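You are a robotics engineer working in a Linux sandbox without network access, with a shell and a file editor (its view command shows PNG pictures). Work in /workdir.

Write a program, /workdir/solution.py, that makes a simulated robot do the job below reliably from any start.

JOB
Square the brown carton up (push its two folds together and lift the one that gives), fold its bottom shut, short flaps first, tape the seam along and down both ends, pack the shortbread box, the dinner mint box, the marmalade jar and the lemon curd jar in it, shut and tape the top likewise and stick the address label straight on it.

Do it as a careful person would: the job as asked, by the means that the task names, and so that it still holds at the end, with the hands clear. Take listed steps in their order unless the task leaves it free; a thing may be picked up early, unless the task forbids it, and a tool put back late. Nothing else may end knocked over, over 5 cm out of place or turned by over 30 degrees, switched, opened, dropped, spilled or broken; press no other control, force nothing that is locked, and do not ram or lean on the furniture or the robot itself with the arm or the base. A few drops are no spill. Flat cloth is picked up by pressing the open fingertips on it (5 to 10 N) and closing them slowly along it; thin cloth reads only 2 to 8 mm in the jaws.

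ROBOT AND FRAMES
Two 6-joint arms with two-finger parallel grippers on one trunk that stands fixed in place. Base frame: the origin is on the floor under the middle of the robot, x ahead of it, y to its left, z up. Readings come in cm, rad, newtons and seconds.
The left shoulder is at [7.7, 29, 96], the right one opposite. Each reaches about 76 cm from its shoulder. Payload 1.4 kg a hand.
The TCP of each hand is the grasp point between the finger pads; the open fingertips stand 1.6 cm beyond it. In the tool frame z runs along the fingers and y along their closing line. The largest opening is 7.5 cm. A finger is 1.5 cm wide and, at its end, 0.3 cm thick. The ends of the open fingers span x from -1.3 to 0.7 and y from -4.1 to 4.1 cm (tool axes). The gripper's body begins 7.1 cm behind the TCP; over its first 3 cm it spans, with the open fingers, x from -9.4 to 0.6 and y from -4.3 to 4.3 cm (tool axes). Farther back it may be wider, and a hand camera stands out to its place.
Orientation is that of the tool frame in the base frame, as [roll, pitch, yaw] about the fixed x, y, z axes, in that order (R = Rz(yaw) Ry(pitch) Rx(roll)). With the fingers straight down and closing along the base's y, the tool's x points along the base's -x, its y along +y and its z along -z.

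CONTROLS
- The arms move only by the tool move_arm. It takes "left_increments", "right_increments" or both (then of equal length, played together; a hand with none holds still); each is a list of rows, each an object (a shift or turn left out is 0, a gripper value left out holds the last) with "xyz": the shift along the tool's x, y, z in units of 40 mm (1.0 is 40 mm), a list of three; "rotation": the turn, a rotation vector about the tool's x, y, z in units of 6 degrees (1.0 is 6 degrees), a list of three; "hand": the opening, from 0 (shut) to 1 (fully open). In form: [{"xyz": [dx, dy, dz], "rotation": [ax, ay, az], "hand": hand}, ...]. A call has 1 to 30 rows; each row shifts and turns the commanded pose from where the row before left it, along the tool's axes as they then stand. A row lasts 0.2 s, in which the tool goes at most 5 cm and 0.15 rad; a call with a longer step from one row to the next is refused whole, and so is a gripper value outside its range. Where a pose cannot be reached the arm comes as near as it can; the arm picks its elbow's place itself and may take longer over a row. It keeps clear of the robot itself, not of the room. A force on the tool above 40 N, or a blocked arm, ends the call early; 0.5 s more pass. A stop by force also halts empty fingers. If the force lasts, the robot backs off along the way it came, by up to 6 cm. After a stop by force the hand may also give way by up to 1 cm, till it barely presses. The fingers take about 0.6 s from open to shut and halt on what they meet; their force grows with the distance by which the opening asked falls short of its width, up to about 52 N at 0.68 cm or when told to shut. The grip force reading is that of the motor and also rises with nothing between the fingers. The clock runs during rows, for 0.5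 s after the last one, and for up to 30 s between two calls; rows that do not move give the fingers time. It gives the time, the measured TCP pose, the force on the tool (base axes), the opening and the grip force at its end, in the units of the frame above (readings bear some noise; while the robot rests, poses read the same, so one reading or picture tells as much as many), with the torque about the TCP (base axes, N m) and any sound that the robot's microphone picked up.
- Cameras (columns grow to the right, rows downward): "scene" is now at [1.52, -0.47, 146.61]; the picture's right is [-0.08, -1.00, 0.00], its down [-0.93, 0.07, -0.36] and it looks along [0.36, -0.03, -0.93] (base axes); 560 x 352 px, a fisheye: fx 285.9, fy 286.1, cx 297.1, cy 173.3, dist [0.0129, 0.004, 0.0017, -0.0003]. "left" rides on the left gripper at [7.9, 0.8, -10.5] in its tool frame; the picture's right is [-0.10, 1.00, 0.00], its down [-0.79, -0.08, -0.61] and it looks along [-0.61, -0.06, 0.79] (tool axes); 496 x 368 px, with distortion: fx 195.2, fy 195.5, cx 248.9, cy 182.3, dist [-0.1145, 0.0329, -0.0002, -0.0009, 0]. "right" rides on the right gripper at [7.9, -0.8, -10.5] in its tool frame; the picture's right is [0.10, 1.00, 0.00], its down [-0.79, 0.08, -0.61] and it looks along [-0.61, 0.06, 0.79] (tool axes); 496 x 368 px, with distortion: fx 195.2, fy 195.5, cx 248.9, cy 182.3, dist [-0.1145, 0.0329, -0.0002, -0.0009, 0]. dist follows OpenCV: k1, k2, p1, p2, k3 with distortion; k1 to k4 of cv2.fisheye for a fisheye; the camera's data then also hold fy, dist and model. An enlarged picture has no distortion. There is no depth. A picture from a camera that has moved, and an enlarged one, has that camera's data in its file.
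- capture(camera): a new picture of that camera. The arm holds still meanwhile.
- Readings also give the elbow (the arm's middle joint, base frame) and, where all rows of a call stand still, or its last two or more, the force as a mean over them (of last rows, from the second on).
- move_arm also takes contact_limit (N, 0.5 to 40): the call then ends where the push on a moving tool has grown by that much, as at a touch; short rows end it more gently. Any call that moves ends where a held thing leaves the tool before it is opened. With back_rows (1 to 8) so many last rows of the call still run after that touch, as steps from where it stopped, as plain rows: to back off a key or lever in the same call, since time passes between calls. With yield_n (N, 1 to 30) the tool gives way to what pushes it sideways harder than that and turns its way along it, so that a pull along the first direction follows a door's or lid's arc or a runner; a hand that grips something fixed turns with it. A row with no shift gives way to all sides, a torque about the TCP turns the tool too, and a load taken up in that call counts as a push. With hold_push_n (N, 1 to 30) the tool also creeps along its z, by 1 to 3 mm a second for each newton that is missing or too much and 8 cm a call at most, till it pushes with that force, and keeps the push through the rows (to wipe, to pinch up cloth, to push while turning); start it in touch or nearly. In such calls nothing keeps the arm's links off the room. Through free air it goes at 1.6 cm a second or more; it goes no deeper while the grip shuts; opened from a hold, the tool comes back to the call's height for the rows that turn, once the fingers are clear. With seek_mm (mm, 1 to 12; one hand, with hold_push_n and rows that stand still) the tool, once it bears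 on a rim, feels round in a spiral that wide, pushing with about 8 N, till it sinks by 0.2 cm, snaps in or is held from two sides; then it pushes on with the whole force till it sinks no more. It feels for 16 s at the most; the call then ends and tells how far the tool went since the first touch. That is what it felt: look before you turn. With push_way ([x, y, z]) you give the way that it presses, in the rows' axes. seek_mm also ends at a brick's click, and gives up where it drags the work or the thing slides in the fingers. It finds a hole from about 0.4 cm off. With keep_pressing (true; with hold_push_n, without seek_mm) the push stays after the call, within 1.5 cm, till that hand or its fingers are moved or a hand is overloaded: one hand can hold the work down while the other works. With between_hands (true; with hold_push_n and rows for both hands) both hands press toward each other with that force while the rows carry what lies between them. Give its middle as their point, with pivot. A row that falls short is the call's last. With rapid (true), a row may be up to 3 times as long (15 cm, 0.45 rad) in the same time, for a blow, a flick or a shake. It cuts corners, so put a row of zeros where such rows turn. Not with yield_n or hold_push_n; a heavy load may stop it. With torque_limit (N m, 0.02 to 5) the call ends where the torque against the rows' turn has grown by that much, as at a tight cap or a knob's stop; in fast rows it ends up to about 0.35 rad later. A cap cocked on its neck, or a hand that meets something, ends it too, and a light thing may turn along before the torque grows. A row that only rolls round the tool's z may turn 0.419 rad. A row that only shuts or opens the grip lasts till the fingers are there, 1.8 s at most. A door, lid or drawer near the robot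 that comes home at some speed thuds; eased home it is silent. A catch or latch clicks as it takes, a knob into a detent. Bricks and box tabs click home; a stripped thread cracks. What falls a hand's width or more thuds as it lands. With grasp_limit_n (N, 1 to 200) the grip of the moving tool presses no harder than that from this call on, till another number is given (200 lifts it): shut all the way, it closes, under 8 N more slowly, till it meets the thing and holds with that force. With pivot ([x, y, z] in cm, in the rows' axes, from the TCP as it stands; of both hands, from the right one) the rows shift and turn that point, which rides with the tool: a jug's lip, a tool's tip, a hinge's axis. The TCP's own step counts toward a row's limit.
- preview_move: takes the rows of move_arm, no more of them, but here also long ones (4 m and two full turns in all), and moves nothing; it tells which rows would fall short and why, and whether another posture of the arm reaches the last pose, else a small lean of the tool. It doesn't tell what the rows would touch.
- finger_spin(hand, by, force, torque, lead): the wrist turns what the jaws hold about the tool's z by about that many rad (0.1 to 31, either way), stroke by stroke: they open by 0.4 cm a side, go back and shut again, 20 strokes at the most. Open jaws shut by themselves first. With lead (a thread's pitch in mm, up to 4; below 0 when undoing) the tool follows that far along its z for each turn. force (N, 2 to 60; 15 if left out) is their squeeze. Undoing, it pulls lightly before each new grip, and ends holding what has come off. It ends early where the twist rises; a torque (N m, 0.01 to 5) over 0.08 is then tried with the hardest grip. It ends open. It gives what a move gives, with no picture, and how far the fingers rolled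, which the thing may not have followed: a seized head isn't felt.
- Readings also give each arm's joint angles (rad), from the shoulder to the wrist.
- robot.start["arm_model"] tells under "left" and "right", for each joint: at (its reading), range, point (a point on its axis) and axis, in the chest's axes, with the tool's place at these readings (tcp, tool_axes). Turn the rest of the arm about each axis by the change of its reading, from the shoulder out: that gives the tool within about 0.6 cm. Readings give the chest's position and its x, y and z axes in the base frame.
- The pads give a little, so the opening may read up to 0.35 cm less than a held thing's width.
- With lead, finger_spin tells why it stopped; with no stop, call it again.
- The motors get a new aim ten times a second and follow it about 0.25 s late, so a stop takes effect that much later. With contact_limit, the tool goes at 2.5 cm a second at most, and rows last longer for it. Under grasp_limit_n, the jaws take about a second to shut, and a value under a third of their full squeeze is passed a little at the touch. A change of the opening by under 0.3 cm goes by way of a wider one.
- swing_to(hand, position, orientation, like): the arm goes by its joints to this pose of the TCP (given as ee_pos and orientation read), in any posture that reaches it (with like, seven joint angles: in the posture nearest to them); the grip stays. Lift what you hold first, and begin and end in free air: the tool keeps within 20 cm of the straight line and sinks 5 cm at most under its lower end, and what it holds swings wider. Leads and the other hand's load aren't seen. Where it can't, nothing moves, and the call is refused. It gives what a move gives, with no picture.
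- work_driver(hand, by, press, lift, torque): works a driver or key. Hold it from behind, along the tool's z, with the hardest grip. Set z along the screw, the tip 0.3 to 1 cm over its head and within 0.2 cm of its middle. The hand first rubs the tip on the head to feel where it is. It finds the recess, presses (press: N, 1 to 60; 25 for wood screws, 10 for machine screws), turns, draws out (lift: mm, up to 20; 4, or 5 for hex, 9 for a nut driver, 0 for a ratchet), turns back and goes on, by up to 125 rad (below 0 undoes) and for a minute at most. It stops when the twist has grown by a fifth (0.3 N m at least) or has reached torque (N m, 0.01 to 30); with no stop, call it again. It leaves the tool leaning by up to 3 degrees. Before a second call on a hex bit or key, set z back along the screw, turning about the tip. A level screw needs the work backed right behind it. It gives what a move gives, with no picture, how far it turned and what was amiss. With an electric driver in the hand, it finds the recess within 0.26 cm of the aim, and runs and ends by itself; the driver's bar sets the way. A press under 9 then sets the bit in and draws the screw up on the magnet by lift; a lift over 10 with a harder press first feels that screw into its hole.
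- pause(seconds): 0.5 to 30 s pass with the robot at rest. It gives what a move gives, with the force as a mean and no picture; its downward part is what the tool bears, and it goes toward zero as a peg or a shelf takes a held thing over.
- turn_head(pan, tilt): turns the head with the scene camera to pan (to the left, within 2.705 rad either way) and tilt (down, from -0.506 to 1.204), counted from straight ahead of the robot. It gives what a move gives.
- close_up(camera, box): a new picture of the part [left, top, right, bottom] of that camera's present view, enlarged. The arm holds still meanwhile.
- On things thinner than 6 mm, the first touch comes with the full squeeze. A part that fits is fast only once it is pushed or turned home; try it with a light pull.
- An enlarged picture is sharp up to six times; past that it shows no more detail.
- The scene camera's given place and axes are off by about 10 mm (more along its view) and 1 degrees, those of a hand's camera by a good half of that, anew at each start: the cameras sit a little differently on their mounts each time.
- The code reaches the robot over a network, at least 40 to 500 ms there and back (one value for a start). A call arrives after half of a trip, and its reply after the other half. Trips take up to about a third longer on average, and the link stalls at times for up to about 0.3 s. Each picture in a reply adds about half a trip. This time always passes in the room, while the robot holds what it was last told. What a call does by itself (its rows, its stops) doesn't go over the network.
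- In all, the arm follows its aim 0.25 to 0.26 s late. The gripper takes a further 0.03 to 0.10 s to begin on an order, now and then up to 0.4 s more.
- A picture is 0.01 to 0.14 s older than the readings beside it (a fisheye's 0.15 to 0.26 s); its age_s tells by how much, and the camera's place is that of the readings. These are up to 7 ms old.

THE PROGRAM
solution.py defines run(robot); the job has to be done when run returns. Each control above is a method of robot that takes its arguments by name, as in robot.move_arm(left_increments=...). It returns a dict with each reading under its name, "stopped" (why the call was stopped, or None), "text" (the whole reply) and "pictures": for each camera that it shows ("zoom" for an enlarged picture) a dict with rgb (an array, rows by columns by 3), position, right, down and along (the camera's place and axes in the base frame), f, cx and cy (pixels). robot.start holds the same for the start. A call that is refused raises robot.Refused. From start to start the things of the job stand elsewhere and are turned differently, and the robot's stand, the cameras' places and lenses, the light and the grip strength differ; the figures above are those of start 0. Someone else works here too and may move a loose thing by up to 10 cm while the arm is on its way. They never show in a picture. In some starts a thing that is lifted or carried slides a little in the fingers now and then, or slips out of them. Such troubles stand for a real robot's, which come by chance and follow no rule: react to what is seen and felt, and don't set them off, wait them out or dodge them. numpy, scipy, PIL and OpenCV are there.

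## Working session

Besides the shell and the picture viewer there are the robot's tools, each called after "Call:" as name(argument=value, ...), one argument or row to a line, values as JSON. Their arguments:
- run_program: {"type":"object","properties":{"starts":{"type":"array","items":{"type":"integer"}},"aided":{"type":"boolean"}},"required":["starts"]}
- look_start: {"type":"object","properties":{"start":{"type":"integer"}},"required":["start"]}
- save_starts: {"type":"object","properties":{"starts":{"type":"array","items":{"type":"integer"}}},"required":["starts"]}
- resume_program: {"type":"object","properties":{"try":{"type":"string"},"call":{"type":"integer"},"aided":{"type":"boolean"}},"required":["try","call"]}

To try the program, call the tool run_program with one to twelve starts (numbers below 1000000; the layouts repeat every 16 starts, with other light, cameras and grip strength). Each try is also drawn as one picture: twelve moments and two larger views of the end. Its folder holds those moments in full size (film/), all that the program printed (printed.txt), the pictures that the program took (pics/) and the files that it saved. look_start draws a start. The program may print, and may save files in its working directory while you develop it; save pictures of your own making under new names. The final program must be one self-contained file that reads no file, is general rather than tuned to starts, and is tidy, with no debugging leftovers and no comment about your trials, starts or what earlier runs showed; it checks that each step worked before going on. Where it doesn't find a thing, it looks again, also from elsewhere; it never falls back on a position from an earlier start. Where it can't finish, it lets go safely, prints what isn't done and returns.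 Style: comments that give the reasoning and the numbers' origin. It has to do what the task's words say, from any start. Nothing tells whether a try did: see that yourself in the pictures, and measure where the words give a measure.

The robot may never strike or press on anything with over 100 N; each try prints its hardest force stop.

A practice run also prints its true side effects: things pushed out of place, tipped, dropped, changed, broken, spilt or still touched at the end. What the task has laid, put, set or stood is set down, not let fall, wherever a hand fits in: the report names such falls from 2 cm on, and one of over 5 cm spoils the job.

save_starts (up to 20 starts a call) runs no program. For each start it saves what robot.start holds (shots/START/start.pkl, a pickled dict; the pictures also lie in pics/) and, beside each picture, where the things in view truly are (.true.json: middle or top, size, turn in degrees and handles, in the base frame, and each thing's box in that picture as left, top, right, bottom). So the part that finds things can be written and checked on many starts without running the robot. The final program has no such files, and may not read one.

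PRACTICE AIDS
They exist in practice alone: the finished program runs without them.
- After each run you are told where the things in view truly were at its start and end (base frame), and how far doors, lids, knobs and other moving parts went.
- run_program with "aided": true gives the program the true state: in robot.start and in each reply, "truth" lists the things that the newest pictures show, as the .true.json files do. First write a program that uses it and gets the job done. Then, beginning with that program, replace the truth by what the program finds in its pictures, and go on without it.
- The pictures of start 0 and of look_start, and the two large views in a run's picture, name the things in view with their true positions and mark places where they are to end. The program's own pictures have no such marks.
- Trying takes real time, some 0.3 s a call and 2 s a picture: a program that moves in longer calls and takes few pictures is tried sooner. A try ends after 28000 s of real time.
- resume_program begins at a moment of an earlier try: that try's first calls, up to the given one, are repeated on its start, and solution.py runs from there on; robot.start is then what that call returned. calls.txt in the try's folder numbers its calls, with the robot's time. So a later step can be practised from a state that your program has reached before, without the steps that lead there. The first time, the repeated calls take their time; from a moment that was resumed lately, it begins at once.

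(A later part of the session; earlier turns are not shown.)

View /workdir/tmp/s.png

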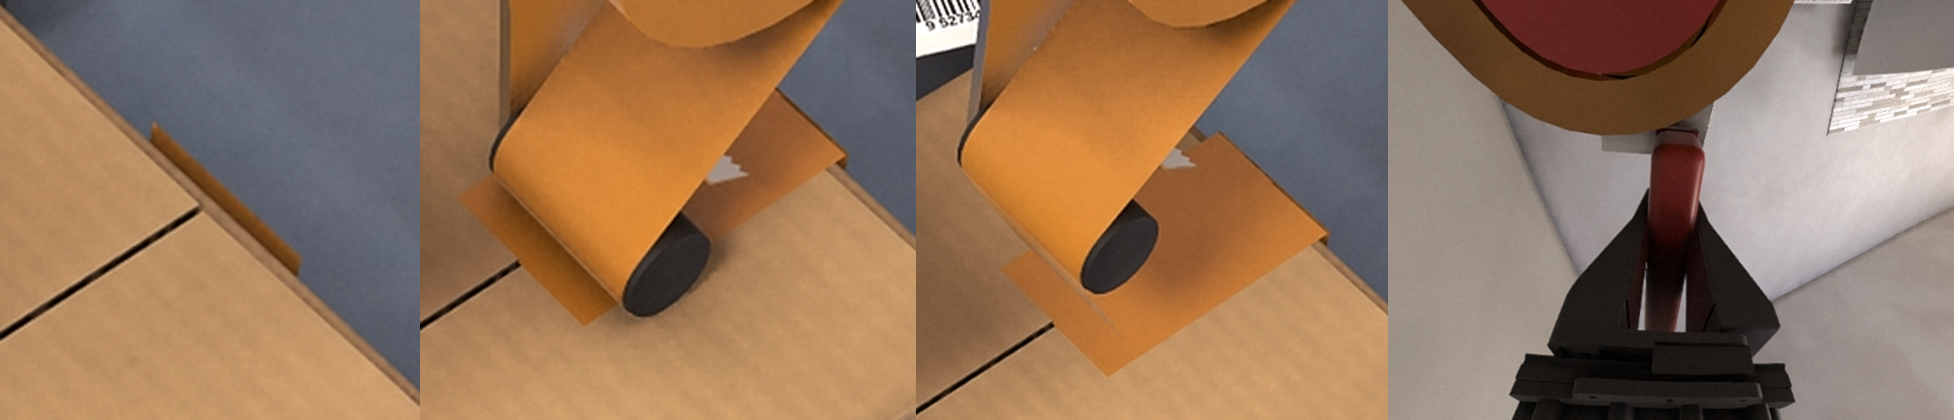

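```bash
cd /workdir && cat s2/a_geom.py s2/b_kin.py
```

```text
import math

import cv2
import numpy as np
from scipy.optimize import least_squares

# ---------------------------------------------------------------- geometry
# Lengths are in cm and forces in N. Angles are in degrees, except for joints.

X, Y, Z = np.eye(3)
I3 = np.eye(3)
ZERO = np.zeros(3)
norm = np.linalg.norm


def V(*a):
    return np.array(a, float)


def unit(v):
    return v / norm(v)


def cross(a, b):
    return V(a[1] * b[2] - a[2] * b[1], a[2] * b[0] - a[0] * b[2], a[0] * b[1] - a[1] * b[0])


def sin(a):
    return math.sin(math.radians(a))


def cos(a):
    return math.cos(math.radians(a))


def wrap(a, period=360):
    return (a + period / 2) % period - period / 2


def heading(a):
    """The level direction at azimuth a."""
    return V(cos(a), sin(a), 0)


def azimuth(v):
    return math.degrees(math.atan2(v[1], v[0]))


def rmat(v):
    """Rotation vector (rad) to matrix."""
    return cv2.Rodrigues(np.array(v, float))[0]


def rvec(R):
    """Matrix to rotation vector (rad), exact for small turns too."""
    v = V(R[2, 1] - R[1, 2], R[0, 2] - R[2, 0], R[1, 0] - R[0, 1]) / 2
    s, c = norm(v), (np.trace(R) - 1) / 2
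    if c < -0.99:
        return cv2.Rodrigues(R)[0].ravel()
    return v * (math.atan2(s, c) / s if s > 1e-9 else 1.0)


def rot(axis, a):
    return rmat(unit(axis) * math.radians(a))


def frame(z, x):
    """The axes with the given z, and x as near the given one as can be."""
    z = unit(z)
    x = unit(x - z * (x @ z))
    return np.column_stack([x, cross(z, x), z])


DOWN = frame(-Z, -X)


class Failed(Exception):
    """A step could not be done."""


# ---------------------------------------------------------------- the arms' model
# Link lengths and joint ranges are those of robot.start["arm_model"]. Its third
# joint is fixed, which leaves six: pan, three pitches, wrist yaw and roll.

SIDE = {'left': 1, 'right': -1}
OTHER = {'left': 'right', 'right': 'left'}
LOW = V(-2.583, -1.536, 0.035, -1.536, 0.035, -2.059)
HIGH = V(3.019, 2.059, 3.054, 1.536, 3.107, 2.059)
UPPER, FORE, CRANK = 26.4, math.hypot(24.5, 6), math.atan2(6, 24.5)
WRIST = V(-4.4, 0, -16.63)          # where the yaw and roll axes meet, in tool axes
SPRING = V(80, 80, 80, 10, 10, 10)  # N m per rad by which a joint lags its command
TIP = V(0, 0, 1.5)


def solve(hand, p, R):
    """Joint angles for a TCP pose, and how far each is from its limit (rad, below 0 if past)."""
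    s = SIDE[hand]
    w = p + R @ WRIST - V(6, 30 * s, 96)
    pan = math.atan2(w[1], w[0])
    ca, sa = math.cos(pan), math.sin(pan)
    (xx, _, zx), (xy, _, zy), (xz, _, zz) = ca * R[0] + sa * R[1], ca * R[1] - sa * R[0], R[2]
    yaw, pitch = math.asin(max(-1, min(1, zy))), math.atan2(-zx, -zz)
    ct, st, cb, sb = math.cos(pitch), math.sin(pitch), math.cos(yaw), math.sin(yaw)
    roll = math.atan2(-(st * sb * xx + cb * xy + ct * sb * xz), st * xz - ct * xx)
    r, h = math.hypot(w[0], w[1]) - 2 + 7.4 * st, w[2] + 7.4 * ct
    d = math.hypot(r, h)
    bend = math.acos(max(-1, min(1, (d * d - UPPER ** 2 - FORE ** 2) / (2 * UPPER * FORE))))
    lift = math.atan2(r, h) - math.atan2(FORE * math.sin(bend), UPPER + FORE * math.cos(bend))
    elbow = bend + CRANK
    wrist = (pitch - lift - elbow) % (2 * math.pi) - math.pi
    q = V(-s * pan, lift, elbow, wrist, math.pi / 2 + s * yaw, s * roll)
    slack = np.minimum(q - LOW, HIGH - q)
    slack[2] = min(HIGH[2] - elbow, (UPPER + FORE - d) / 8)  # the straight elbow is a limit too
    return q, slack


def links(hand, q):
    """Shoulder, elbow and wrist-pitch points, the last link's axes, and the TCP pose."""
    s = SIDE[hand]
    R = rmat((0, 0, -s * q[0]))
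    shoulder = V(6, 30 * s, 96) + 2 * R[:, 0]
    elbow = shoulder + UPPER * (R @ V(math.sin(q[1]), 0, math.cos(q[1])))
    knuckle = elbow + R @ rmat((0, q[1] + q[2] - math.pi / 2, 0)) @ V(24.5, 0, 6)
    link = R @ rmat((0, q[1] + q[2] + q[3] - math.pi, 0))
    R = link @ rmat((s * (q[4] - math.pi / 2), 0, 0)) @ rmat((0, 0, s * q[5])) @ DOWN
    return shoulder, elbow, knuckle, link, knuckle - 7.4 * link[:, 2] - R @ WRIST, R


def tool_pose(hand, q):
    return links(hand, q)[4:]


def jacobian(hand, q):
    """Tool shift (m) and turn (rad) per rad of each joint."""
    p, R = tool_pose(hand, q)
    moved = [tool_pose(hand, q + 1e-5 * e) for e in np.eye(6)]
    return np.array([np.r_[(p2 - p) / 100, rvec(R2 @ R.T)] for p2, R2 in moved]).T / 1e-5


def deflection(hand, q, force, at=TIP, torque=ZERO):
    """The joints are springs: so far they must be told beyond q to exert a force at a tool point."""
    arm = tool_pose(hand, q)[1] @ at / 100
    return jacobian(hand, q).T @ np.r_[force, torque + cross(arm, force)] / SPRING


# The gripper as spheres (x, y, z, radius) in tool axes. A finger is a triangular plate: its
# edge on the camera's side is straight, the other slopes back to a heel. It thickens outward
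# from 0.3 cm at the tip to 2.8 cm at its root.
FINGER_XZ = [(0.4, 1.3), (-0.5, 1.3), (0.3, 0), (-1.5, 0.1), (0.1, -1.4), (-2.4, -1.1), (-1.2, -2.4),
             (-0.2, -3), (-3.5, -2.5), (-2.4, -3.9), (-4.6, -3.9), (-0.6, -4.7), (-6, -5.4),
             (-0.8, -6.2), (-3.2, -6), (-8.1, -6.4)]
FINGER = np.array([(x, r, z, r) for x, z in FINGER_XZ for r in [0.15 + 0.16 * (1.6 - z)]])
PALM = np.array([(x, y, -8.3, 1.3) for x in (-8.2, -5.7, -3.1, -0.6) for y in (-3.1, -1, 1, 3.1)]
                + [(-4.4, 0, z, 3) for z in (-10.8, -13, -15)]
                + [(x, 0, -12, 0.7) for x in (-0.5, 1, 2.5, 4, 5.5)] + [(8.3, 0, -11.6, 2.1)])
N_FINGER = 2 * len(FINGER)


def spheres(hand, q, gap, load=None):
    """The whole arm as spheres in the base frame, the fingers first."""
    shoulder, elbow, knuckle, link, p, R = links(hand, q)
    finger = FINGER + (0, gap / 2, 0, 0)
    tool = np.vstack([finger, finger * (1, -1, 1, 1), PALM] + ([] if load is None else [load]))
    tool[:, :3] = p + tool[:, :3] @ R.T
    wrist = knuckle + np.array([(0, 0, 0), (0, 0, -5), (3.5, 0, -5), (6.5, 0, -5)]) @ link.T
    fore = elbow + np.outer(np.linspace(0, 0.85, 7), knuckle - elbow)
    upper = shoulder + np.outer(np.linspace(0.4, 0.85, 4), elbow - shoulder)
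    return np.vstack([tool, np.c_[np.vstack([wrist, fore, upper]), np.full(15, 4.0)]])


class Room:
    """Named blocks (middle, axes, size) that the arms keep clear of."""

    def __init__(self):
        # The robot's own deck and the pole that carries its head.
        self.blocks = {'deck': (V(4.5, 0, 84), I3, V(24, 86, 10)), 'pole': (V(-4, 0, 120), I3, V(6, 6, 70))}

    def put(self, name, middle, axes, size):
        self.blocks[name] = (middle, axes, V(*size))

    def drop(self, prefix):
        self.blocks = {k: v for k, v in self.blocks.items() if not k.startswith(prefix)}

    def gauge(self, touch=(), ignore=(), others=None):
        """A function that gives each sphere's clearance. Fingers may meet the blocks in touch."""
        names = [k for k in self.blocks if not k.startswith(tuple(ignore))]
        middle, axes, size = (np.array([self.blocks[k][i] for k in names]) for i in range(3))
        free = np.array([k.startswith(tuple(touch)) for k in names])

        def clearance(s):
            d = np.abs((s[None, :, :3] - middle[:, None]) @ axes) - size[:, None] / 2
            d = norm(np.maximum(d, 0), axis=2) + np.minimum(d.max(2), 0)
            d[free, :N_FINGER] = 99
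            d = d.min(0)
            if others is not None:
                d = np.minimum(d, (norm(s[:, None, :3] - others[:, :3], axis=2) - others[:, 3]).min(1))
            return d - s[:, 3]
        return clearance


def fit_pose(hand, point, at, R0, gauge=None, gap=0.0, weight=I3, room=1.0, spare=0.12, load=None):
    """The joint angles that put the tool point `at` on `point`, turned as near R0 as the joint
    limits (with `spare` rad left) and the obstacles (with `room` cm left) allow. `weight` says
    how much a turn about each of its rows counts. Also returns the worst shortfall."""
    def state(v):
        R = rmat(v) @ R0
        q, slack = solve(hand, point - R @ at, R)
        short = [10 * np.maximum(0, spare - slack)]
        if gauge:
            short.append(np.maximum(0, room - gauge(spheres(hand, q, gap, load))))
        return q, np.concatenate(short)

    q, short = state(ZERO)
    if short.max() > 0:
        v = least_squares(lambda v: np.r_[weight @ v, 4 * state(v)[1]], ZERO, max_nfev=40, xtol=1e-4).x
        q, short = state(v)
    return q, short.max()


def find_path(hand, q0, q1, gauge, gap, load=None, room=2.0):
    """Way points in joint space from q0 to q1: straight if that is free, else by two random
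    trees, shortened afterwards. A sphere that is nearer than `room` to something at either end
    may stay that near."""
    def clear(q):
        return gauge(spheres(hand, q, gap, load))

    c0, c1 = clear(q0), clear(q1)

    def free(q):
        near = [np.where(c < room, c - 0.25, room) + max(0, 6 * norm(q - e) - 2) for c, e in ((c0, q0), (c1, q1))]
        return q[2] > CRANK + 0.2 and np.all(clear(q) >= np.minimum(room, np.minimum(*near)))

    def edge(a, b):
        n = int(np.abs((b - a) * V(50, 50, 45, 28, 22, 14)).sum() / 2) + 2
        order = sorted(range(1, n), key=lambda k: -(k & -k))
        return all(free(a + (b - a) * k / n) for k in order)

    if edge(q0, q1):
        return [q1]
    rng = np.random.default_rng(0)
    trees = [[[q0]], [[q1]]]
    for k in range(1500):
        mine, theirs = trees[k % 2], trees[1 - k % 2]
        aim = np.clip(q0 + (q1 - q0) * rng.random() + rng.normal(0, 0.25 + k / 1500, 6), LOW + 0.1, HIGH - 0.1)
        branch = min(mine, key=lambda b: norm(b[-1] - aim))
        q = branch[-1] + (aim - branch[-1]) * min(1, rng.uniform(0.15, 0.7) / norm(aim - branch[-1]))
        if not (free(q) and edge(branch[-1], q)):
            continue
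        mine.append(branch + [q])
        for meet in sorted(theirs, key=lambda b: norm(b[-1] - q))[:2]:
            if edge(q, meet[-1]):
                path = mine[-1] + meet[::-1]
                path = path[::-1] if k % 2 else path
                for _ in range(40):
                    u, v = sorted(rng.uniform(0, len(path) - 1, 2))
                    a, b = (path[int(w)] + (path[int(w) + 1] - path[int(w)]) * (w % 1) for w in (u, v))
                    if int(u) < int(v) and edge(a, b):
                        path = path[:int(u) + 1] + [a, b] + path[int(v) + 1:]
                return path[1:]
    raise Failed(f'no free way for the {hand} arm')
```

```bash
cd /workdir && cat s2/c_motion.py s2/dev.py exp/boxlib.py
```

```text
# ---------------------------------------------------------------- moving

class Stopped(Failed):
    """A move ended early."""


class Arms:
    """Both arms: what they read, what they were last told, and how to move them."""

    def __init__(self, robot):
        self.robot = robot
        self.last = robot.start
        self.room = Room()
        self.told = {h: self.joints(h) for h in SIDE}
        self.load = {h: None for h in SIDE}  # spheres of what a hand carries, in tool axes

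    def pose(self, hand):
        r, p, y = self.last[hand + '_orientation']
        return V(*self.last[hand + '_ee_pos']), rmat(y * Z) @ rmat(p * Y) @ rmat(r * X)

    def point(self, hand, at=TIP):
        p, R = self.pose(hand)
        return p + R @ at

    def joints(self, hand):
        return solve(hand, *self.pose(hand))[0]

    def gap(self, hand):
        return self.last[hand + '_finger_gap']

    def gauge(self, hand, touch=(), ignore=(), other=None):
        """Clearance from the room and from the other arm (as it stands, or at the joints given)."""
        o = OTHER[hand]
        q = self.joints(o) if other is None else other
        return self.room.gauge(touch, ignore, spheres(o, q, self.gap(o), self.load[o]))

    def move(self, ways, gaps=None, speed=15.0, rest=0, **options):
        """Play joint way points, {hand: [q, ...]}, with the hands in step, at a speed in cm/s.
        `gaps` are finger openings in cm, and `rest` rows at the end let things settle."""
        poses = {h: [tool_pose(h, self.told[h])] for h in ways}
        here = {h: self.told[h] for h in ways}
        step, turn = min(4.6, speed / 5), min(0.14, max(0.04, speed / 110))
        for k in range(max(len(w) for w in ways.values())):
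            there = {h: w[min(k, len(w) - 1)] for h, w in ways.items()}
            n = 1
            while True:
                leg = {h: [tool_pose(h, here[h] + (there[h] - here[h]) * i / n) for i in range(n + 1)] for h in ways}
                worst = max(max(norm(b[0] - a[0]) / step, norm(rvec(a[1].T @ b[1])) / turn)
                            for v in leg.values() for a, b in zip(v, v[1:]))
                if worst <= 1:
                    break
                n = max(n + 1, int(n * worst))
            for h in ways:
                poses[h] += leg[h][1:]
            here = there
        rows = {}
        for h, v in poses.items():
            v = v + v[-1:] * rest
            rows[h] = [{'xyz': (R.T @ (p2 - p) / 4).tolist(), 'rotation': (np.degrees(rvec(R.T @ R2)) / 6).tolist()}
                       for (p, R), (p2, R2) in zip(v, v[1:])]
            if gaps and h in gaps:
                rows[h][0]['hand'] = min(1.0, gaps[h] / 7.5)
        for i in range(0, len(rows[h]), 30):
            self.last = self.robot.move_arm(**{h + '_increments': r[i:i + 30] for h, r in rows.items()}, **options)
            if self.last['stopped'] or 'short by' in self.last['text'] or 'out of reach' in self.last['text']:
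                # After a stop the robot aims both arms at where they stand.
                for h in SIDE if self.last['stopped'] else ways:
                    self.told[h] = self.joints(h)
                raise Stopped(self.last['stopped'] or 'a pose is out of reach')
        self.told.update(here)

    def grip(self, hand, gap, **options):
        self.move({hand: [self.told[hand]]}, {hand: gap}, rest=2, **options)

    def line(self, hand, q0, p1, R1=None):
        """Joint way points that take the TCP straight from the pose at q0 to a new one."""
        p0, R0 = tool_pose(hand, q0)
        turn = ZERO if R1 is None else rvec(R1 @ R0.T)
        n = int(max(norm(p1 - p0) / 2.5, norm(turn) / 0.12)) + 1
        return [reach(hand, p0 + (p1 - p0) * k / n, rmat(turn * k / n) @ R0) for k in range(1, n + 1)]

    def shift(self, hand, by, **options):
        q = self.told[hand]
        self.move({hand: self.line(hand, q, tool_pose(hand, q)[0] + by)}, **options)

    def travel(self, hand, q, gap=None, touch=(), ignore=(), speed=22.0):
        """Go to a posture round whatever is in the way, with the fingers at the narrower of
        their present opening and the one asked for."""
        now = self.gap(hand)
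        if gap is not None and gap < now - 0.5:
            self.grip(hand, gap)
        narrow = now if gap is None else min(now, gap)
        path = find_path(hand, self.told[hand], q, self.gauge(hand, touch, ignore), narrow, self.load[hand])
        self.move({hand: path}, speed=speed)
        if gap is not None and gap > now + 0.5:
            self.grip(hand, gap)


def reach(hand, p, R, at=ZERO):
    """Joints for a pose of a tool point, leaning the tool where a joint would hit its limit."""
    q, short = fit_pose(hand, p + R @ (TIP - at), TIP, R, spare=0.05)
    if short > 0.3:
        raise Failed(f'the {hand} arm cannot reach {np.round(p)}')
    return q


def pressing(hand, q, force, at=TIP, torque=ZERO):
    """The command that holds the arm at q while it exerts a force."""
    q = np.clip(q + deflection(hand, q, force, at, torque), LOW + 0.03, HIGH - 0.03)
    q[2] = max(q[2], CRANK + 0.12)
    return q


# ---------------------------------------------------------------- dev only
import pickle, builtins, glob, time
np.set_printoptions(precision=2,suppress=True,linewidth=220)
_LOG=None
def log(*a):
    global _LOG
    if _LOG is None: _LOG=open('log.txt','w')
    builtins.print(*a,file=_LOG,flush=True)
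print=log
class Count:
    def __init__(s,r): s._r=r; s.calls=0; s.start=r.start; s.Refused=r.Refused; s.truth={t['name']:t for t in r.start.get('truth',[])}; s.now=dict(s.truth)
    def __getattr__(s,k):
        if k.startswith('_'): raise AttributeError(k)
        f=getattr(s._r,k)
        def g(**a):
            s.calls+=1; r=f(**a)
            if 'truth' in r: s.now={t['name']:t for t in r['truth']}; s.truth.update(s.now)
            if r.get('stopped'): print('STOP',s.calls,r['stopped'])
            for l in r.get('text','').split('\n'):
                if 'short by' in l or 'out of reach' in l or 'heard' in l: print('  !!',s.calls,l[:250])
            return r
        return g
def save(b,name,**v):
    r=b.robot; b.robot=None
    pickle.dump((r.calls,r.truth,{k:(x.__dict__ if type(x).__module__==__name__ else x) for k,x in b.__dict__.items()},{k:type(x).__name__ for k,x in b.__dict__.items() if type(x).__module__==__name__},v),open(f'ck_{name}.pkl','wb')); b.robot=r; print('== ckpt',name,'call',r.calls,'t',b.last['time'])
def restore(robot,run,name,cls=None):
    n,tr,d,ty,v=pickle.load(open(glob.glob(f'/workdir/runs/{run}*/ck_{name}.pkl')[0],'rb'))
    cls=cls or Arms; b=cls.__new__(cls); b.__dict__.update(d)
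    for k,t in ty.items(): o=globals()[t].__new__(globals()[t]); o.__dict__.update(d[k]); b.__dict__[k]=o
    b.robot=Count(robot); b.robot.calls=n; b.robot.truth=tr; return b,v
def dproject(c,P):
    d=np.atleast_2d(P)-c['position']; x,y,z=d@c['right'],d@c['down'],d@c['along']; k=c.get('dist')
    r=np.hypot(x,y)+1e-12; t=np.arctan2(r,z); s=t*(1+k[0]*t**2+k[1]*t**4+k[2]*t**6+k[3]*t**8)/r
    return np.column_stack([c['cx']+c['f']*x*s,c['cy']+c['fy']*y*s])[0]
def head(b,pan,tilt):
    b.last=b.robot.turn_head(pan=pan,tilt=tilt); b.scene=b.robot.capture(camera='scene')['pictures']['scene']
def zoom(b,P,size):
    c=b.scene; u,v=dproject(c,np.asarray(P,float)); w=size/2/norm(P-c['position'])*c['f']; H,W=c['rgb'].shape[:2]
    return b.robot.close_up(camera='scene',box=[int(max(0,u-w)),int(max(0,v-w)),int(min(W,u+w)),int(min(H,v+w))])['pictures']['zoom']
def flaps(b):
    t=b.robot.now; g=lambda k:t.get('brown carton '+k,{}).get('now',np.nan); c=t.get('brown carton',{})
    return f"C{c.get('centre')} y{c.get('yaw')} t{c.get('tilt')} wall {g('left wall'):.0f} bot "+' '.join(f"{g(k+' bottom flap'):.0f}" for k in('left','right','front','back'))+' top '+' '.join(f"{g(k+' top flap'):.0f}" for k in('left','right','front','back'))
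def whois(b,h,q,gap,**k):
    s=spheres(h,q,gap,b.load[h]); best=[]
    for n in b.room.blocks:
        if n.startswith(tuple(k.get('ignore',()))): continue
        r=Room(); r.blocks={n:b.room.blocks[n]}; d=r.gauge(k.get('touch',()))(s); best.append((round(d.min(),1),n,int(d.argmin())))
    o=OTHER[h]; t=spheres(o,k.get('other',b.joints(o)),b.gap(o),b.load[o]); d=norm(s[:,None,:3]-t[:,:3],axis=2)-t[:,3]-s[:,3:]
    best.append((round(d.min(),1),'arm',np.unravel_index(d.argmin(),d.shape)))
    return [(float(a),n,str(i)) for a,n,i in sorted(best,key=lambda x:x[0])[:2]]
HALF={'left':11.9,'right':11.9,'far':8.5,'near':8.5}
class Carton:
    def __init__(s,c,psi,rim):
        s.c=V(c[0],c[1],rim); s.u=heading(psi); s.w=cross(s.u,Z); s.ang=dict.fromkeys(HALF,0.)
    def out(s,k): return {'left':s.u,'right':-s.u,'far':s.w,'near':-s.w}[k]
    def flap(s,k,a):
        o=s.out(k); return s.c+o*HALF[k]+Z*(0 if k in SIDE else .4), Z*cos(a)-o*sin(a), o*cos(a)+Z*sin(a)
    def put(s,room,**ang):
        s.ang.update(ang); A=np.column_stack([s.u,-s.w,Z]); h=s.c[2]-74
        room.put('box body',s.c-Z*h/2,A,(24.3,17.3,h))
        for k,a in s.ang.items():
            hinge,along,n=s.flap(k,a)
            room.put('box flap '+k,hinge+along*4.25,np.column_stack([along,cross(n,along),n]),(8.5,16.2 if k in SIDE else 24.2,.4))
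import os
def truebox(b,rim,dry=None):
    if dry and os.environ.get("DRY"): return Carton(*dry,rim)
    t=b.robot.truth; w=[V(*t['brown carton '+k+' wall']['centre']) for k in('left','right')]
    d=w[0]-w[1]; d*=np.sign(d[1]); return Carton((w[0]+w[1])/2,azimuth(d),rim)
def furnish(b):
    r=b.room; r.put('table',V(60,-8,69),I3,(60,100,10))
    for n,t in b.robot.truth.items():
        if 'size' in t and 'centre' in t and 'carton' not in n:
            if 'label' in n: r.put('dispenser',V(*t['centre'][:2],77.7)+V(3,0,0),I3,(16,13,7.6))
            else: r.put(n,V(*t['centre']),rot(Z,t['yaw']),t['size'])
    r.put('microwave',V(75,62,100),I3,(34,36,60)); r.put('leaflet',V(82,0,95),I3,(4,45,40))
def IN(inw,be): return frame(inw*sin(be)-Z*cos(be),inw*cos(be)+Z*sin(be))
def OUT(inw,be): return frame(inw*sin(be)-Z*cos(be),-inw*cos(be)-Z*sin(be))
def fromold(robot,run,name):
    n,d,v=pickle.load(open(glob.glob(f'/workdir/runs/{run}*/ck_{name}.pkl')[0],'rb'))
    b=Arms(robot); b.last=d['last']; b.told={h:solve(h,*d['cmd'][h])[0] for h in SIDE}; b.scene=d['scene']
    b.robot=Count(robot); b.robot.calls=n
    for t in json.load(open('/workdir/shots/0/pics/000_scene.true.json'))['things']+b.last['truth']: b.robot.truth[t['name']]=t
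    return b,v
import json

def clamp_plan(b,h,keys,half=12.2,prefer=0):
    s=SIDE[h]; g=b.room.gauge(ignore=['box']); best=None
    for kind,betas in((OUT,(55,62,70,78)),(IN,(45,37,55,65,75))):
        for ph in range(-80,61,5):
            sc=[];qs=[]
            for P,psi,turn in keys:
                u=heading(psi); o=[]
                for i,be in enumerate(betas):
                    R=rot(u,ph+turn)@kind(-s*u,be); q,sl=solve(h,P+s*u*half-R@TIP,R); v=min(sl.min(),.25)
                    if v>0: v=min(v,g(spheres(h,q,7.5)).min()/10)
                    o.append((v-.005*i,be,q))
                v,be,q=max(o,key=lambda x:x[0]); sc.append(v); qs.append(q)
                if v<0: break
            v=min(sc)-abs(ph-prefer)*.001
            if best is None or v>best[0]: best=(v,kind.__name__,ph,qs)
    print('clamp',h,best[:3]); return best[3]
def offset(h,q,d):
    p,R=tool_pose(h,q); return reach(h,p+d,R)
HEEL=V(-9.4,0,-5.7)
def getc(v):
    c=Carton.__new__(Carton); c.__dict__.update(v['c']); return c
MID=(HEEL+V(-.7,0,1.6))/2
def bar(b,c,z,F=0,go=False,du=0,dw=3):
    h='right'; R=IN(c.u,40)
    q,sh=fit_pose(h,c.c+c.w*dw+Z*(z+.3)+c.u*du,MID,R,b.gauge(h,ignore=['box flap left','box flap right','box body']),weight=np.array([8*c.w,c.u,2*Z]),room=.7)
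    q2=pressing(h,q,-F*Z,MID)
    b.travel(h,q2,0) if go else b.move({h:[q2]},speed=8)
    print('bar',z,F,round(sh,2),flaps(b),b.point(h,HEEL)-c.c,b.point(h)-c.c,rvec(tool_pose(h,q)[1]@R.T)*57)
def edgefold(b,c,h,k,a,Fr=0,Ft=0,up=0,go=False,du=0,b0=0):
    c.put(b.room,**{k:a}); hinge,along,n=c.flap(k,a); p=hinge+along*(8.5+up)+c.u*du; E=V(-3.2,0,-1)
    R=OUT(-c.out(k),b0+a*.7)
    q,sh=fit_pose(h,p,E,R,b.gauge(h,touch=['box flap '+k,'box body']),room=1.2,weight=np.array([4*c.u,c.w,2*Z]))
    q2=pressing(h,q,-Fr*along-Ft*n,E)
    b.travel(h,q2,0) if go else b.move({h:[q2]},speed=8)
    print(k,a,Fr,Ft,round(sh,2),flaps(b),b.point(h,E)-p,rvec(tool_pose(h,q)[1]@R.T)*57,whois(b,h,q,0,touch=['box flap '+k,'box body']))
def fold(b,c,h,k,a,F=0,off=.4,r=6,go=False,du=0,be=None,Fr=0):
    c.put(b.room,**{k:a}); hinge,along,n=c.flap(k,a); p=hinge+along*r+n*off+c.u*du
    R=IN(-c.out(k),be or np.interp(a,[0,90],[55,35])) if k=='far' else OUT(-c.out(k),be or 45)
    q,sh=fit_pose(h,p,TIP,R,b.gauge(h,touch=['box flap '+k,'box body']),room=1.2)
    q2=pressing(h,q,-F*n-Fr*along)
    b.travel(h,q2,0) if go else b.move({h:[q2]},speed=8)
    print(k,a,F,round(sh,2),flaps(b),b.point(h)-p,rvec(tool_pose(h,q)[1]@R.T)*57,whois(b,h,q,0,touch=['box flap '+k,'box body']))
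def stroke(b,c,h,k,keys,R0,E=TIP,go=True,weight=I3,room=2):
    """keys: a, r, off, du, force along -n, force along -along"""
    R=R0
    for i,(a,r,off,du,Fn,Fr) in enumerate(keys):
        c.put(b.room,**{k:a}); hinge,along,n=c.flap(k,a); p=hinge+along*r+n*off+c.u*du
        touch=['box flap','box body']
        q,sh=fit_pose(h,p,E,R,b.gauge(h,touch=touch),room=room,weight=weight); R=tool_pose(h,q)[1]
        q2=pressing(h,q,-Fn*n-Fr*along,E)
        b.travel(h,q2,0,touch=['box flap '+k] if 0 else ()) if go and not i else b.move({h:[q2]},speed=8)
        print(k,a,round(sh,2),flaps(b),b.point(h,E)-p,rvec(R@R0.T)*57,whois(b,h,q,0,touch=touch))
def both(b,c,qs,go,gap,speed=10,rest=0,touch=()):
    if go:
        for h in qs: b.travel(h,qs[h],gap,touch=touch)
    else: b.move({h:[q] for h,q in qs.items()},{h:gap for h in qs},speed=speed,rest=rest)
def short(b,c,a,r=6,off=.35,F=0,gap=7.5,go=False,rest=0):
    w={}; c.put(b.room,left=a,right=a); info=[]
    for h in SIDE:
        hinge,along,n=c.flap(h,a); p=hinge+r*along+off*n; E=V(0,0,1.7)
        R=OUT(-c.out(h),np.interp(a,[0,90,150],[55,42,25]))
        q,sh=fit_pose(h,p,E,R,None,gap,np.array([n,c.w,8*along]))
        w[h]=pressing(h,q,-F*n,E); info.append((round(sh,2),whois(b,h,q,gap,touch=['box flap '+h,'box body'])[0]))
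    both(b,c,w,go,gap,rest=rest); print('short',a,F,flaps(b),info)
def longf(b,c,a,r=6.5,off=.45,F=0,go=False,rest=0,du=2,be=50,who=(('left','far'),('right','near'))):
    w={}; c.put(b.room,near=a,far=a); info=[]; P={}
    for h,k in who:
        hinge,along,n=c.flap(k,a); p=P[h]=hinge+r*along+off*n+c.out(h)*du
        R=rot(cross(Z,c.out(k)),20)@OUT(-c.out(h),be)
        q,sh=fit_pose(h,p,TIP,R,b.room.gauge(touch=['box flap','box body']),0)
        w[h]=pressing(h,q,-F*n); info.append((round(sh,2),(rvec(tool_pose(h,q)[1]@R.T)*57).round()))
    info.append(whois(b,'left',w['left'],0,touch=['box'],other=w['right'])[0])
    both(b,c,w,go,0,rest=rest); print('long',a,F,flaps(b),[b.point(h)-P[h] for h in P],info)
def straddle(b,c,z,F=0,gap=7.5,du=7,be=40,go=False,dw=0):
    h='left'; R=OUT(-c.u,be); p=c.c+c.u*du+Z*(z+.7)+c.w*dw
    q,sh=fit_pose(h,p,TIP,R,b.gauge(h,touch=['box']),gap,np.array([8*c.u,c.w,3*Z]))
    both(b,c,{h:pressing(h,q,-F*Z)},go,gap); print('straddle',z,F,round(sh,2),flaps(b),b.point(h)-p)
def longservo(b,c,who=(('left','far'),('right','near')),be=50):
    def pose(h,k,a,off=.4):
        hinge,along,n=c.flap(k,a); p=hinge+np.interp(a,[30,90],[6.8,5.2])*along+off*n+c.out(h)*np.interp(a,[45,90],[.7,3])
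        R=rot(cross(Z,c.out(k)),np.interp(a,[0,90],[5,20]))@OUT(-c.out(h),be)
        return fit_pose(h,p,TIP,R,b.room.gauge(touch=['box flap','box body'],ignore=['box flap']),0)[0],n
    c.put(b.room,near=0,far=0)
    for h,k in who: b.travel(h,pose(h,k,0,3)[0],0)
    b.move({h:[pose(h,k,0,1)[0]] for h,k in who},speed=8)
    A={h:0. for h,k in who}; F={h:4. for h,k in who}
    for it in range(14):
        w={}
        for h,k in who:
            q,n=pose(h,k,min(90,A[h]+14)); w[h]=[pressing(h,q,-F[h]*n)]
        b.move(w,speed=10)
        for h,k in who:
            d=b.point(h)-c.flap(k,0)[0]; a=math.degrees(math.atan2(-d@c.out(k),d[2]))+3
            gain=a-A[h]; A[h]=max(A[h],a) if not os.environ.get('DRY') else A[h]+14
            F[h]=min(16,max(3,F[h]+np.clip((12-gain)*.2,-1.5,2)))
        print('long',{h:(round(A[h]),round(F[h],1)) for h in A},flaps(b))
        if min(A.values())>80: break
    b.move({h:[pressing(h,pose(h,k,90)[0],-13*Z)] for h,k in who},speed=10,rest=10); print(flaps(b)); zoom(b,c.c,45)
    b.move({h:[pose(h,k,65)[0],offset(h,pose(h,k,40,1.5)[0],Z*2+c.out(h)*3)] for h,k in who},speed=10); print(flaps(b))
NOTCH=V(-5.4,0,-3.7)
def press(b,c,k,a,Fv=0,Fh=0,up=0,du=4,go=False,skew=40,h='left',at=NOTCH,rest=0,dw=0):
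    c.put(b.room,**{k:a}); hinge,along,n=c.flap(k,a); d=unit(-SIDE[h]*c.u*cos(skew)-c.w*sin(skew)); R=IN(d,40)
    p=hinge+along*8.5+Z*up+c.u*du+c.w*dw
    q,sh=fit_pose(h,p,at,R,b.gauge(h,touch=['box'],ignore=['box flap']),0,np.array([6*cross(d,Z),2*d,Z]))
    both(b,c,{h:pressing(h,q,-Fv*Z-Fh*c.out(k),at)},go,0,rest=rest)
    print(k,a,Fv,round(sh,2),flaps(b),b.point(h,at)-p,(rvec(tool_pose(h,q)[1]@R.T)*57).round(),whois(b,h,q,0,ignore=['box flap '+k])[0])
def pin(b,c,k,a,F=0,off=.3,r=5.5,du=7,go=False,h='left'):
    c.put(b.room,**{k:a}); hinge,along,n=c.flap(k,a); p=hinge+along*r+n*off+c.out(h)*du
    R=rot(cross(Z,c.out(k)),10)@OUT(-c.out(h),40)
    q,sh=fit_pose(h,p,TIP,R,b.gauge(h,touch=['box']),0)
    both(b,c,{h:pressing(h,q,-F*unit(n+Z))},go,0); print('pin',a,F,round(sh,2),flaps(b),b.point(h)-p)
```

```bash
cd /workdir && cat exp/gun2.py exp/e29.py exp/e30.py exp/e31.py tools/mk2.sh tools/last.sh
```

```text
ROLLER=V(14.1,-5,0); COM=V(-9.6,4.5,0); MG=4.4
def gunpose(t):
    Rg=rot(Z,t['yaw']); return V(*t['centre'])+Rg@ROLLER,Rg
GUNS=np.array([(0,0,z,1.25) for z in(-1.5,0,1.5)]+[(-1.7,2.2,z,.5) for z in(-2,0,2)]+[(-10.6+3.2*cos(a),5.7+3.2*sin(a),0,2.7) for a in range(0,360,45)]+[(x,3.3,0,1.4) for x in(-18,-21,-24,-26.5,-28.5)]+[(x,y,-2.7,.4) for x,y in((-4,-.6),(-8,-.4),(-12,-.2),(-16,0))])
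class Gun:
    def __init__(s,b,G,Rg):
        p,R=b.pose('right'); s.o=R.T@(G-p); s.M=R.T@Rg
        b.load['right']=np.c_[s.o+GUNS[:,:3]@s.M.T,GUNS[:,3]]
    def q(s,G,Rg,F=ZERO,w=1.):
        R=Rg@s.M.T; q,sh=fit_pose('right',G,s.o,R,spare=.08); R2=tool_pose('right',q)[1]
        if norm(rvec(R2@R.T))>.02: print('   lean',rvec(R2@R.T)*57,sh)
        W=Z*MG*w
        return pressing('right',q,F+W,s.o,cross(R2@s.M@COM,W)/100)
    def now(s,b):
        p,R=b.pose('right'); return p+R@s.o,R@s.M
def upright(t,a):
    hd=cos(a)*t+sin(a)*Z; zg=cross(Z,t); return np.column_stack([-hd,cross(zg,-hd),zg])
def truegun(t,R0):
    c=V(*t['centre']); hd=V(*t['handles'][0])-c
    def f(v):
        R=rmat(v)@R0; e=heading(t['yaw']); hz=np.abs(R[2])@V(30.7,12.5,5.8)
        return np.r_[(R@V(-9.34,-1.7,0)-hd)/.05,(np.degrees(np.arccos(np.clip(R[2,2],-1,1)))-t['tilt'])/.3,cross(e,R[:,0])[2]/(.005*np.hypot(*R[:2,0])+1e-3),(hz-np.diff(t['foot_top_z']))/.1,v*.1]
    R=rmat(least_squares(f,np.zeros(3)).x)@R0
    return c+R@ROLLER,R
def recal(gun,b):
    if os.environ.get('DRY') or 'red tape gun' not in b.robot.now: return 'nocal'
    g,R=gun.now(b); G,Rg=truegun(b.robot.now['red tape gun'],R); gun.__init__(b,G,Rg)
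    return f'cal {G-g} {np.degrees(rvec(Rg@R.T)).round(1)}'
def getgun(v):
    g=Gun.__new__(Gun); g.__dict__.update(v['gun']); return g
def gstep(b,c,gun,tag,u,z,a,Fu=0,Fz=0,pic=0,rest=0,speed=8,also=None):
    S=c.c+c.u*u+Z*z; R=upright(c.u,a)
    try: b.move({'right':[gun.q(S,R,c.u*Fu+Z*Fz)],**(also or {})},speed=speed,rest=rest)
    except Stopped as e: print(e)
    cal=recal(gun,b); g,R2=gun.now(b); d=g-S; r=np.degrees(rvec(R2@R.T))
    print(tag,u,z,a,'err uwz',V(d@c.u,d@c.w,d[2]).round(1),V(r@c.u,r@c.w,r[2]).round(),flaps(b).split(' top')[0],'F',b.last['right_force'],[k for k in b.robot.now if 'tape' in k and 'gun' not in k])
    if pic: zoom(b,g-c.u*3,pic)
def run(robot):
    b,v=restore(robot,'029','short'); c=getc(v); b.room.put('wall',V(50,-66,100),I3,(110,10,100))
    b.travel('right',offset('right',b.told['right'],-c.u*12+Z*3),5.2)
    press(b,c,'far',0,up=4,go=True); press(b,c,'far',0,2); press(b,c,'far',0,8)
    for a,Fv,Fh in((12,10,2),(25,10,2),(40,8,1),(60,6,0),(80,6,0)): press(b,c,'far',a,Fv,Fh)
    press(b,c,'far',45,up=2); press(b,c,'far',45,up=6); c=truebox(b,92.6,((41,-14),110)); c.put(b.room,left=90,right=90,far=45)
    pin(b,c,'far',45,off=3,go=True); pin(b,c,'far',50,3); pin(b,c,'far',70,6); pin(b,c,'far',90,10)
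    k=dict(h='right',du=-7,skew=-40)
    press(b,c,'near',0,up=4,go=True,**k); press(b,c,'near',0,2,**k); press(b,c,'near',0,8,**k); zoom(b,c.c,45)
    for a,Fv,Fh in((12,10,2),(25,10,2),(40,8,1),(60,6,0),(80,6,0)): press(b,c,'near',a,Fv,Fh,**k)
    press(b,c,'near',90,18,up=.3,**k); zoom(b,c.c,45)
    b.move({'left':[offset('left',b.joints('left'),Z*3)]}); straddle(b,c,3,gap=5); straddle(b,c,0,5,gap=5); straddle(b,c,0,16,gap=5)
    b.move({'right':[offset('right',b.joints('right'),Z*4)]}); print(flaps(b)); zoom(b,c.c,45)
    assert os.environ.get('DRY') or min(b.robot.now[f'brown carton {k} bottom flap']['now'] for k in('front','back'))>60
    save(b,'long',c=c.__dict__)
    h='right'; G,Rg=gunpose({'centre':[51.4,-41.6,76.9],'yaw':10}); H=G+Rg@V(-22,3.3,0)
    b.room.drop('red tape')
    b.travel(h,reach(h,H+Z*8,Rg@DOWN),5.2); b.shift(h,-8.5*Z,speed=10); b.grip(h,0); gun=Gun(b,G,Rg); print(b.gap(h))
    G2=V(53.5,-31,76.9); R2=rot(Z,54)
    b.move({h:[gun.q(G+Z*3,Rg),gun.q(G2+Z*3,R2),gun.q(G2,R2)]},speed=12); b.move({h:[gun.q(G2,R2,w=0)]}); b.load[h]=None; b.grip(h,5.2); b.shift(h,Z*9)
    head(b,-.45,1.1); print(b.robot.now.get('red tape gun'))
    G,Rg=(G2,R2) if os.environ.get('DRY') else gunpose(b.robot.now['red tape gun'])
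    H=G+Rg@V(-20.5,3.3,0); Rr=Rg@rot(Y,-5)@rot(Z,180)@DOWN
    q,sh=fit_pose(h,H-.5*Z,ZERO,Rr); print(sh,q,rvec(tool_pose(h,q)[1]@Rr.T),whois(b,h,q,5,ignore=['table']))
    b.travel(h,reach(h,H+Z*8,Rr)); b.shift(h,-8.5*Z,speed=10); b.grip(h,0); gun=Gun(b,G,Rg); print(b.gap(h))
    b.move({h:[gun.q(G+Z*10,Rg)]}); print(recal(gun,b))
    S=c.c-c.u*19+Z*4
    b.travel(h,gun.q(S,upright(c.u,110))); head(b,-.3,1.1); print(recal(gun,b)); zoom(b,S,50)
    print(flaps(b)); save(b,'hold',c=c.__dict__,gun=gun.__dict__)
def run(robot):
    b,v=restore(robot,'033','hold'); gun=getgun(v); c=truebox(b,92.6); print(c.c,azimuth(c.u),gun.M,gun.o)
    st=lambda *a,**k: gstep(b,c,gun,*a,**k)
    st('go',-17,0,110); st('go',-16,-4.5,110); st('go',-15,-4.5,110); st('touch',-13.4,-4.5,110,3); st('press',-13.4,-4.5,110,7,pic=24,rest=5)
    st('up',-13.4,-2,110,6,2); st('up',-13.4,.4,110,5,2,pic=24); st('edge',-13,1.5,108,4,-3); st('top',-11.5,1.9,105,3,-6,pic=24)
    st('top',-8,1.9,105,3,-8); st('top',-4,1.9,105,3,-8,pic=30)
    save(b,'half',c=c.__dict__,gun=gun.__dict__)
    print(b.last['text'])
def run(robot):
    b,v=restore(robot,'034','half'); gun=getgun(v); c=getc(v); print(gun.M,gun.o, {k:x for k,x in b.last.items() if 'eard' in k or 'ound' in k},list(b.last))
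    st=lambda *a,**k: gstep(b,c,gun,*a,**k)
    st('lift',-2,6,95,pic=30); st('away',-22,8,100); zoom(b,c.c-c.u*8,24)
    b.robot.capture(camera='right')
    st('go',-11,6,70); st('go',-11,3,68); st('touch',-11,1.9,68,0,-3); st('press',-11,1.9,68,0,-8,pic=24); st('roll',-8,1.9,68,0,-8,pic=24)
    st('roll',-5,1.9,75,0,-8,pic=24); st('lift',-4,6,80,pic=24)
#!/bin/bash
cd /workdir; cat s2/a_geom.py s2/b_kin.py s2/c_motion.py s2/dev.py "$@" > solution.py; python3 -m py_compile solution.py
#!/bin/bash
# last.sh [n zooms] [cols] [size]
cd /workdir; d=$(ls -d runs/* | tail -1); cut -c1-${W:-200} $d/log.txt | sed 's/np.float64//g;s/np.int64//g' | tail -${T:-80}; python3 tools/sheet.py ${d:5:3} ${P:-zoom} ${2:-3} ${3:-500} -${1:-3}; date
```

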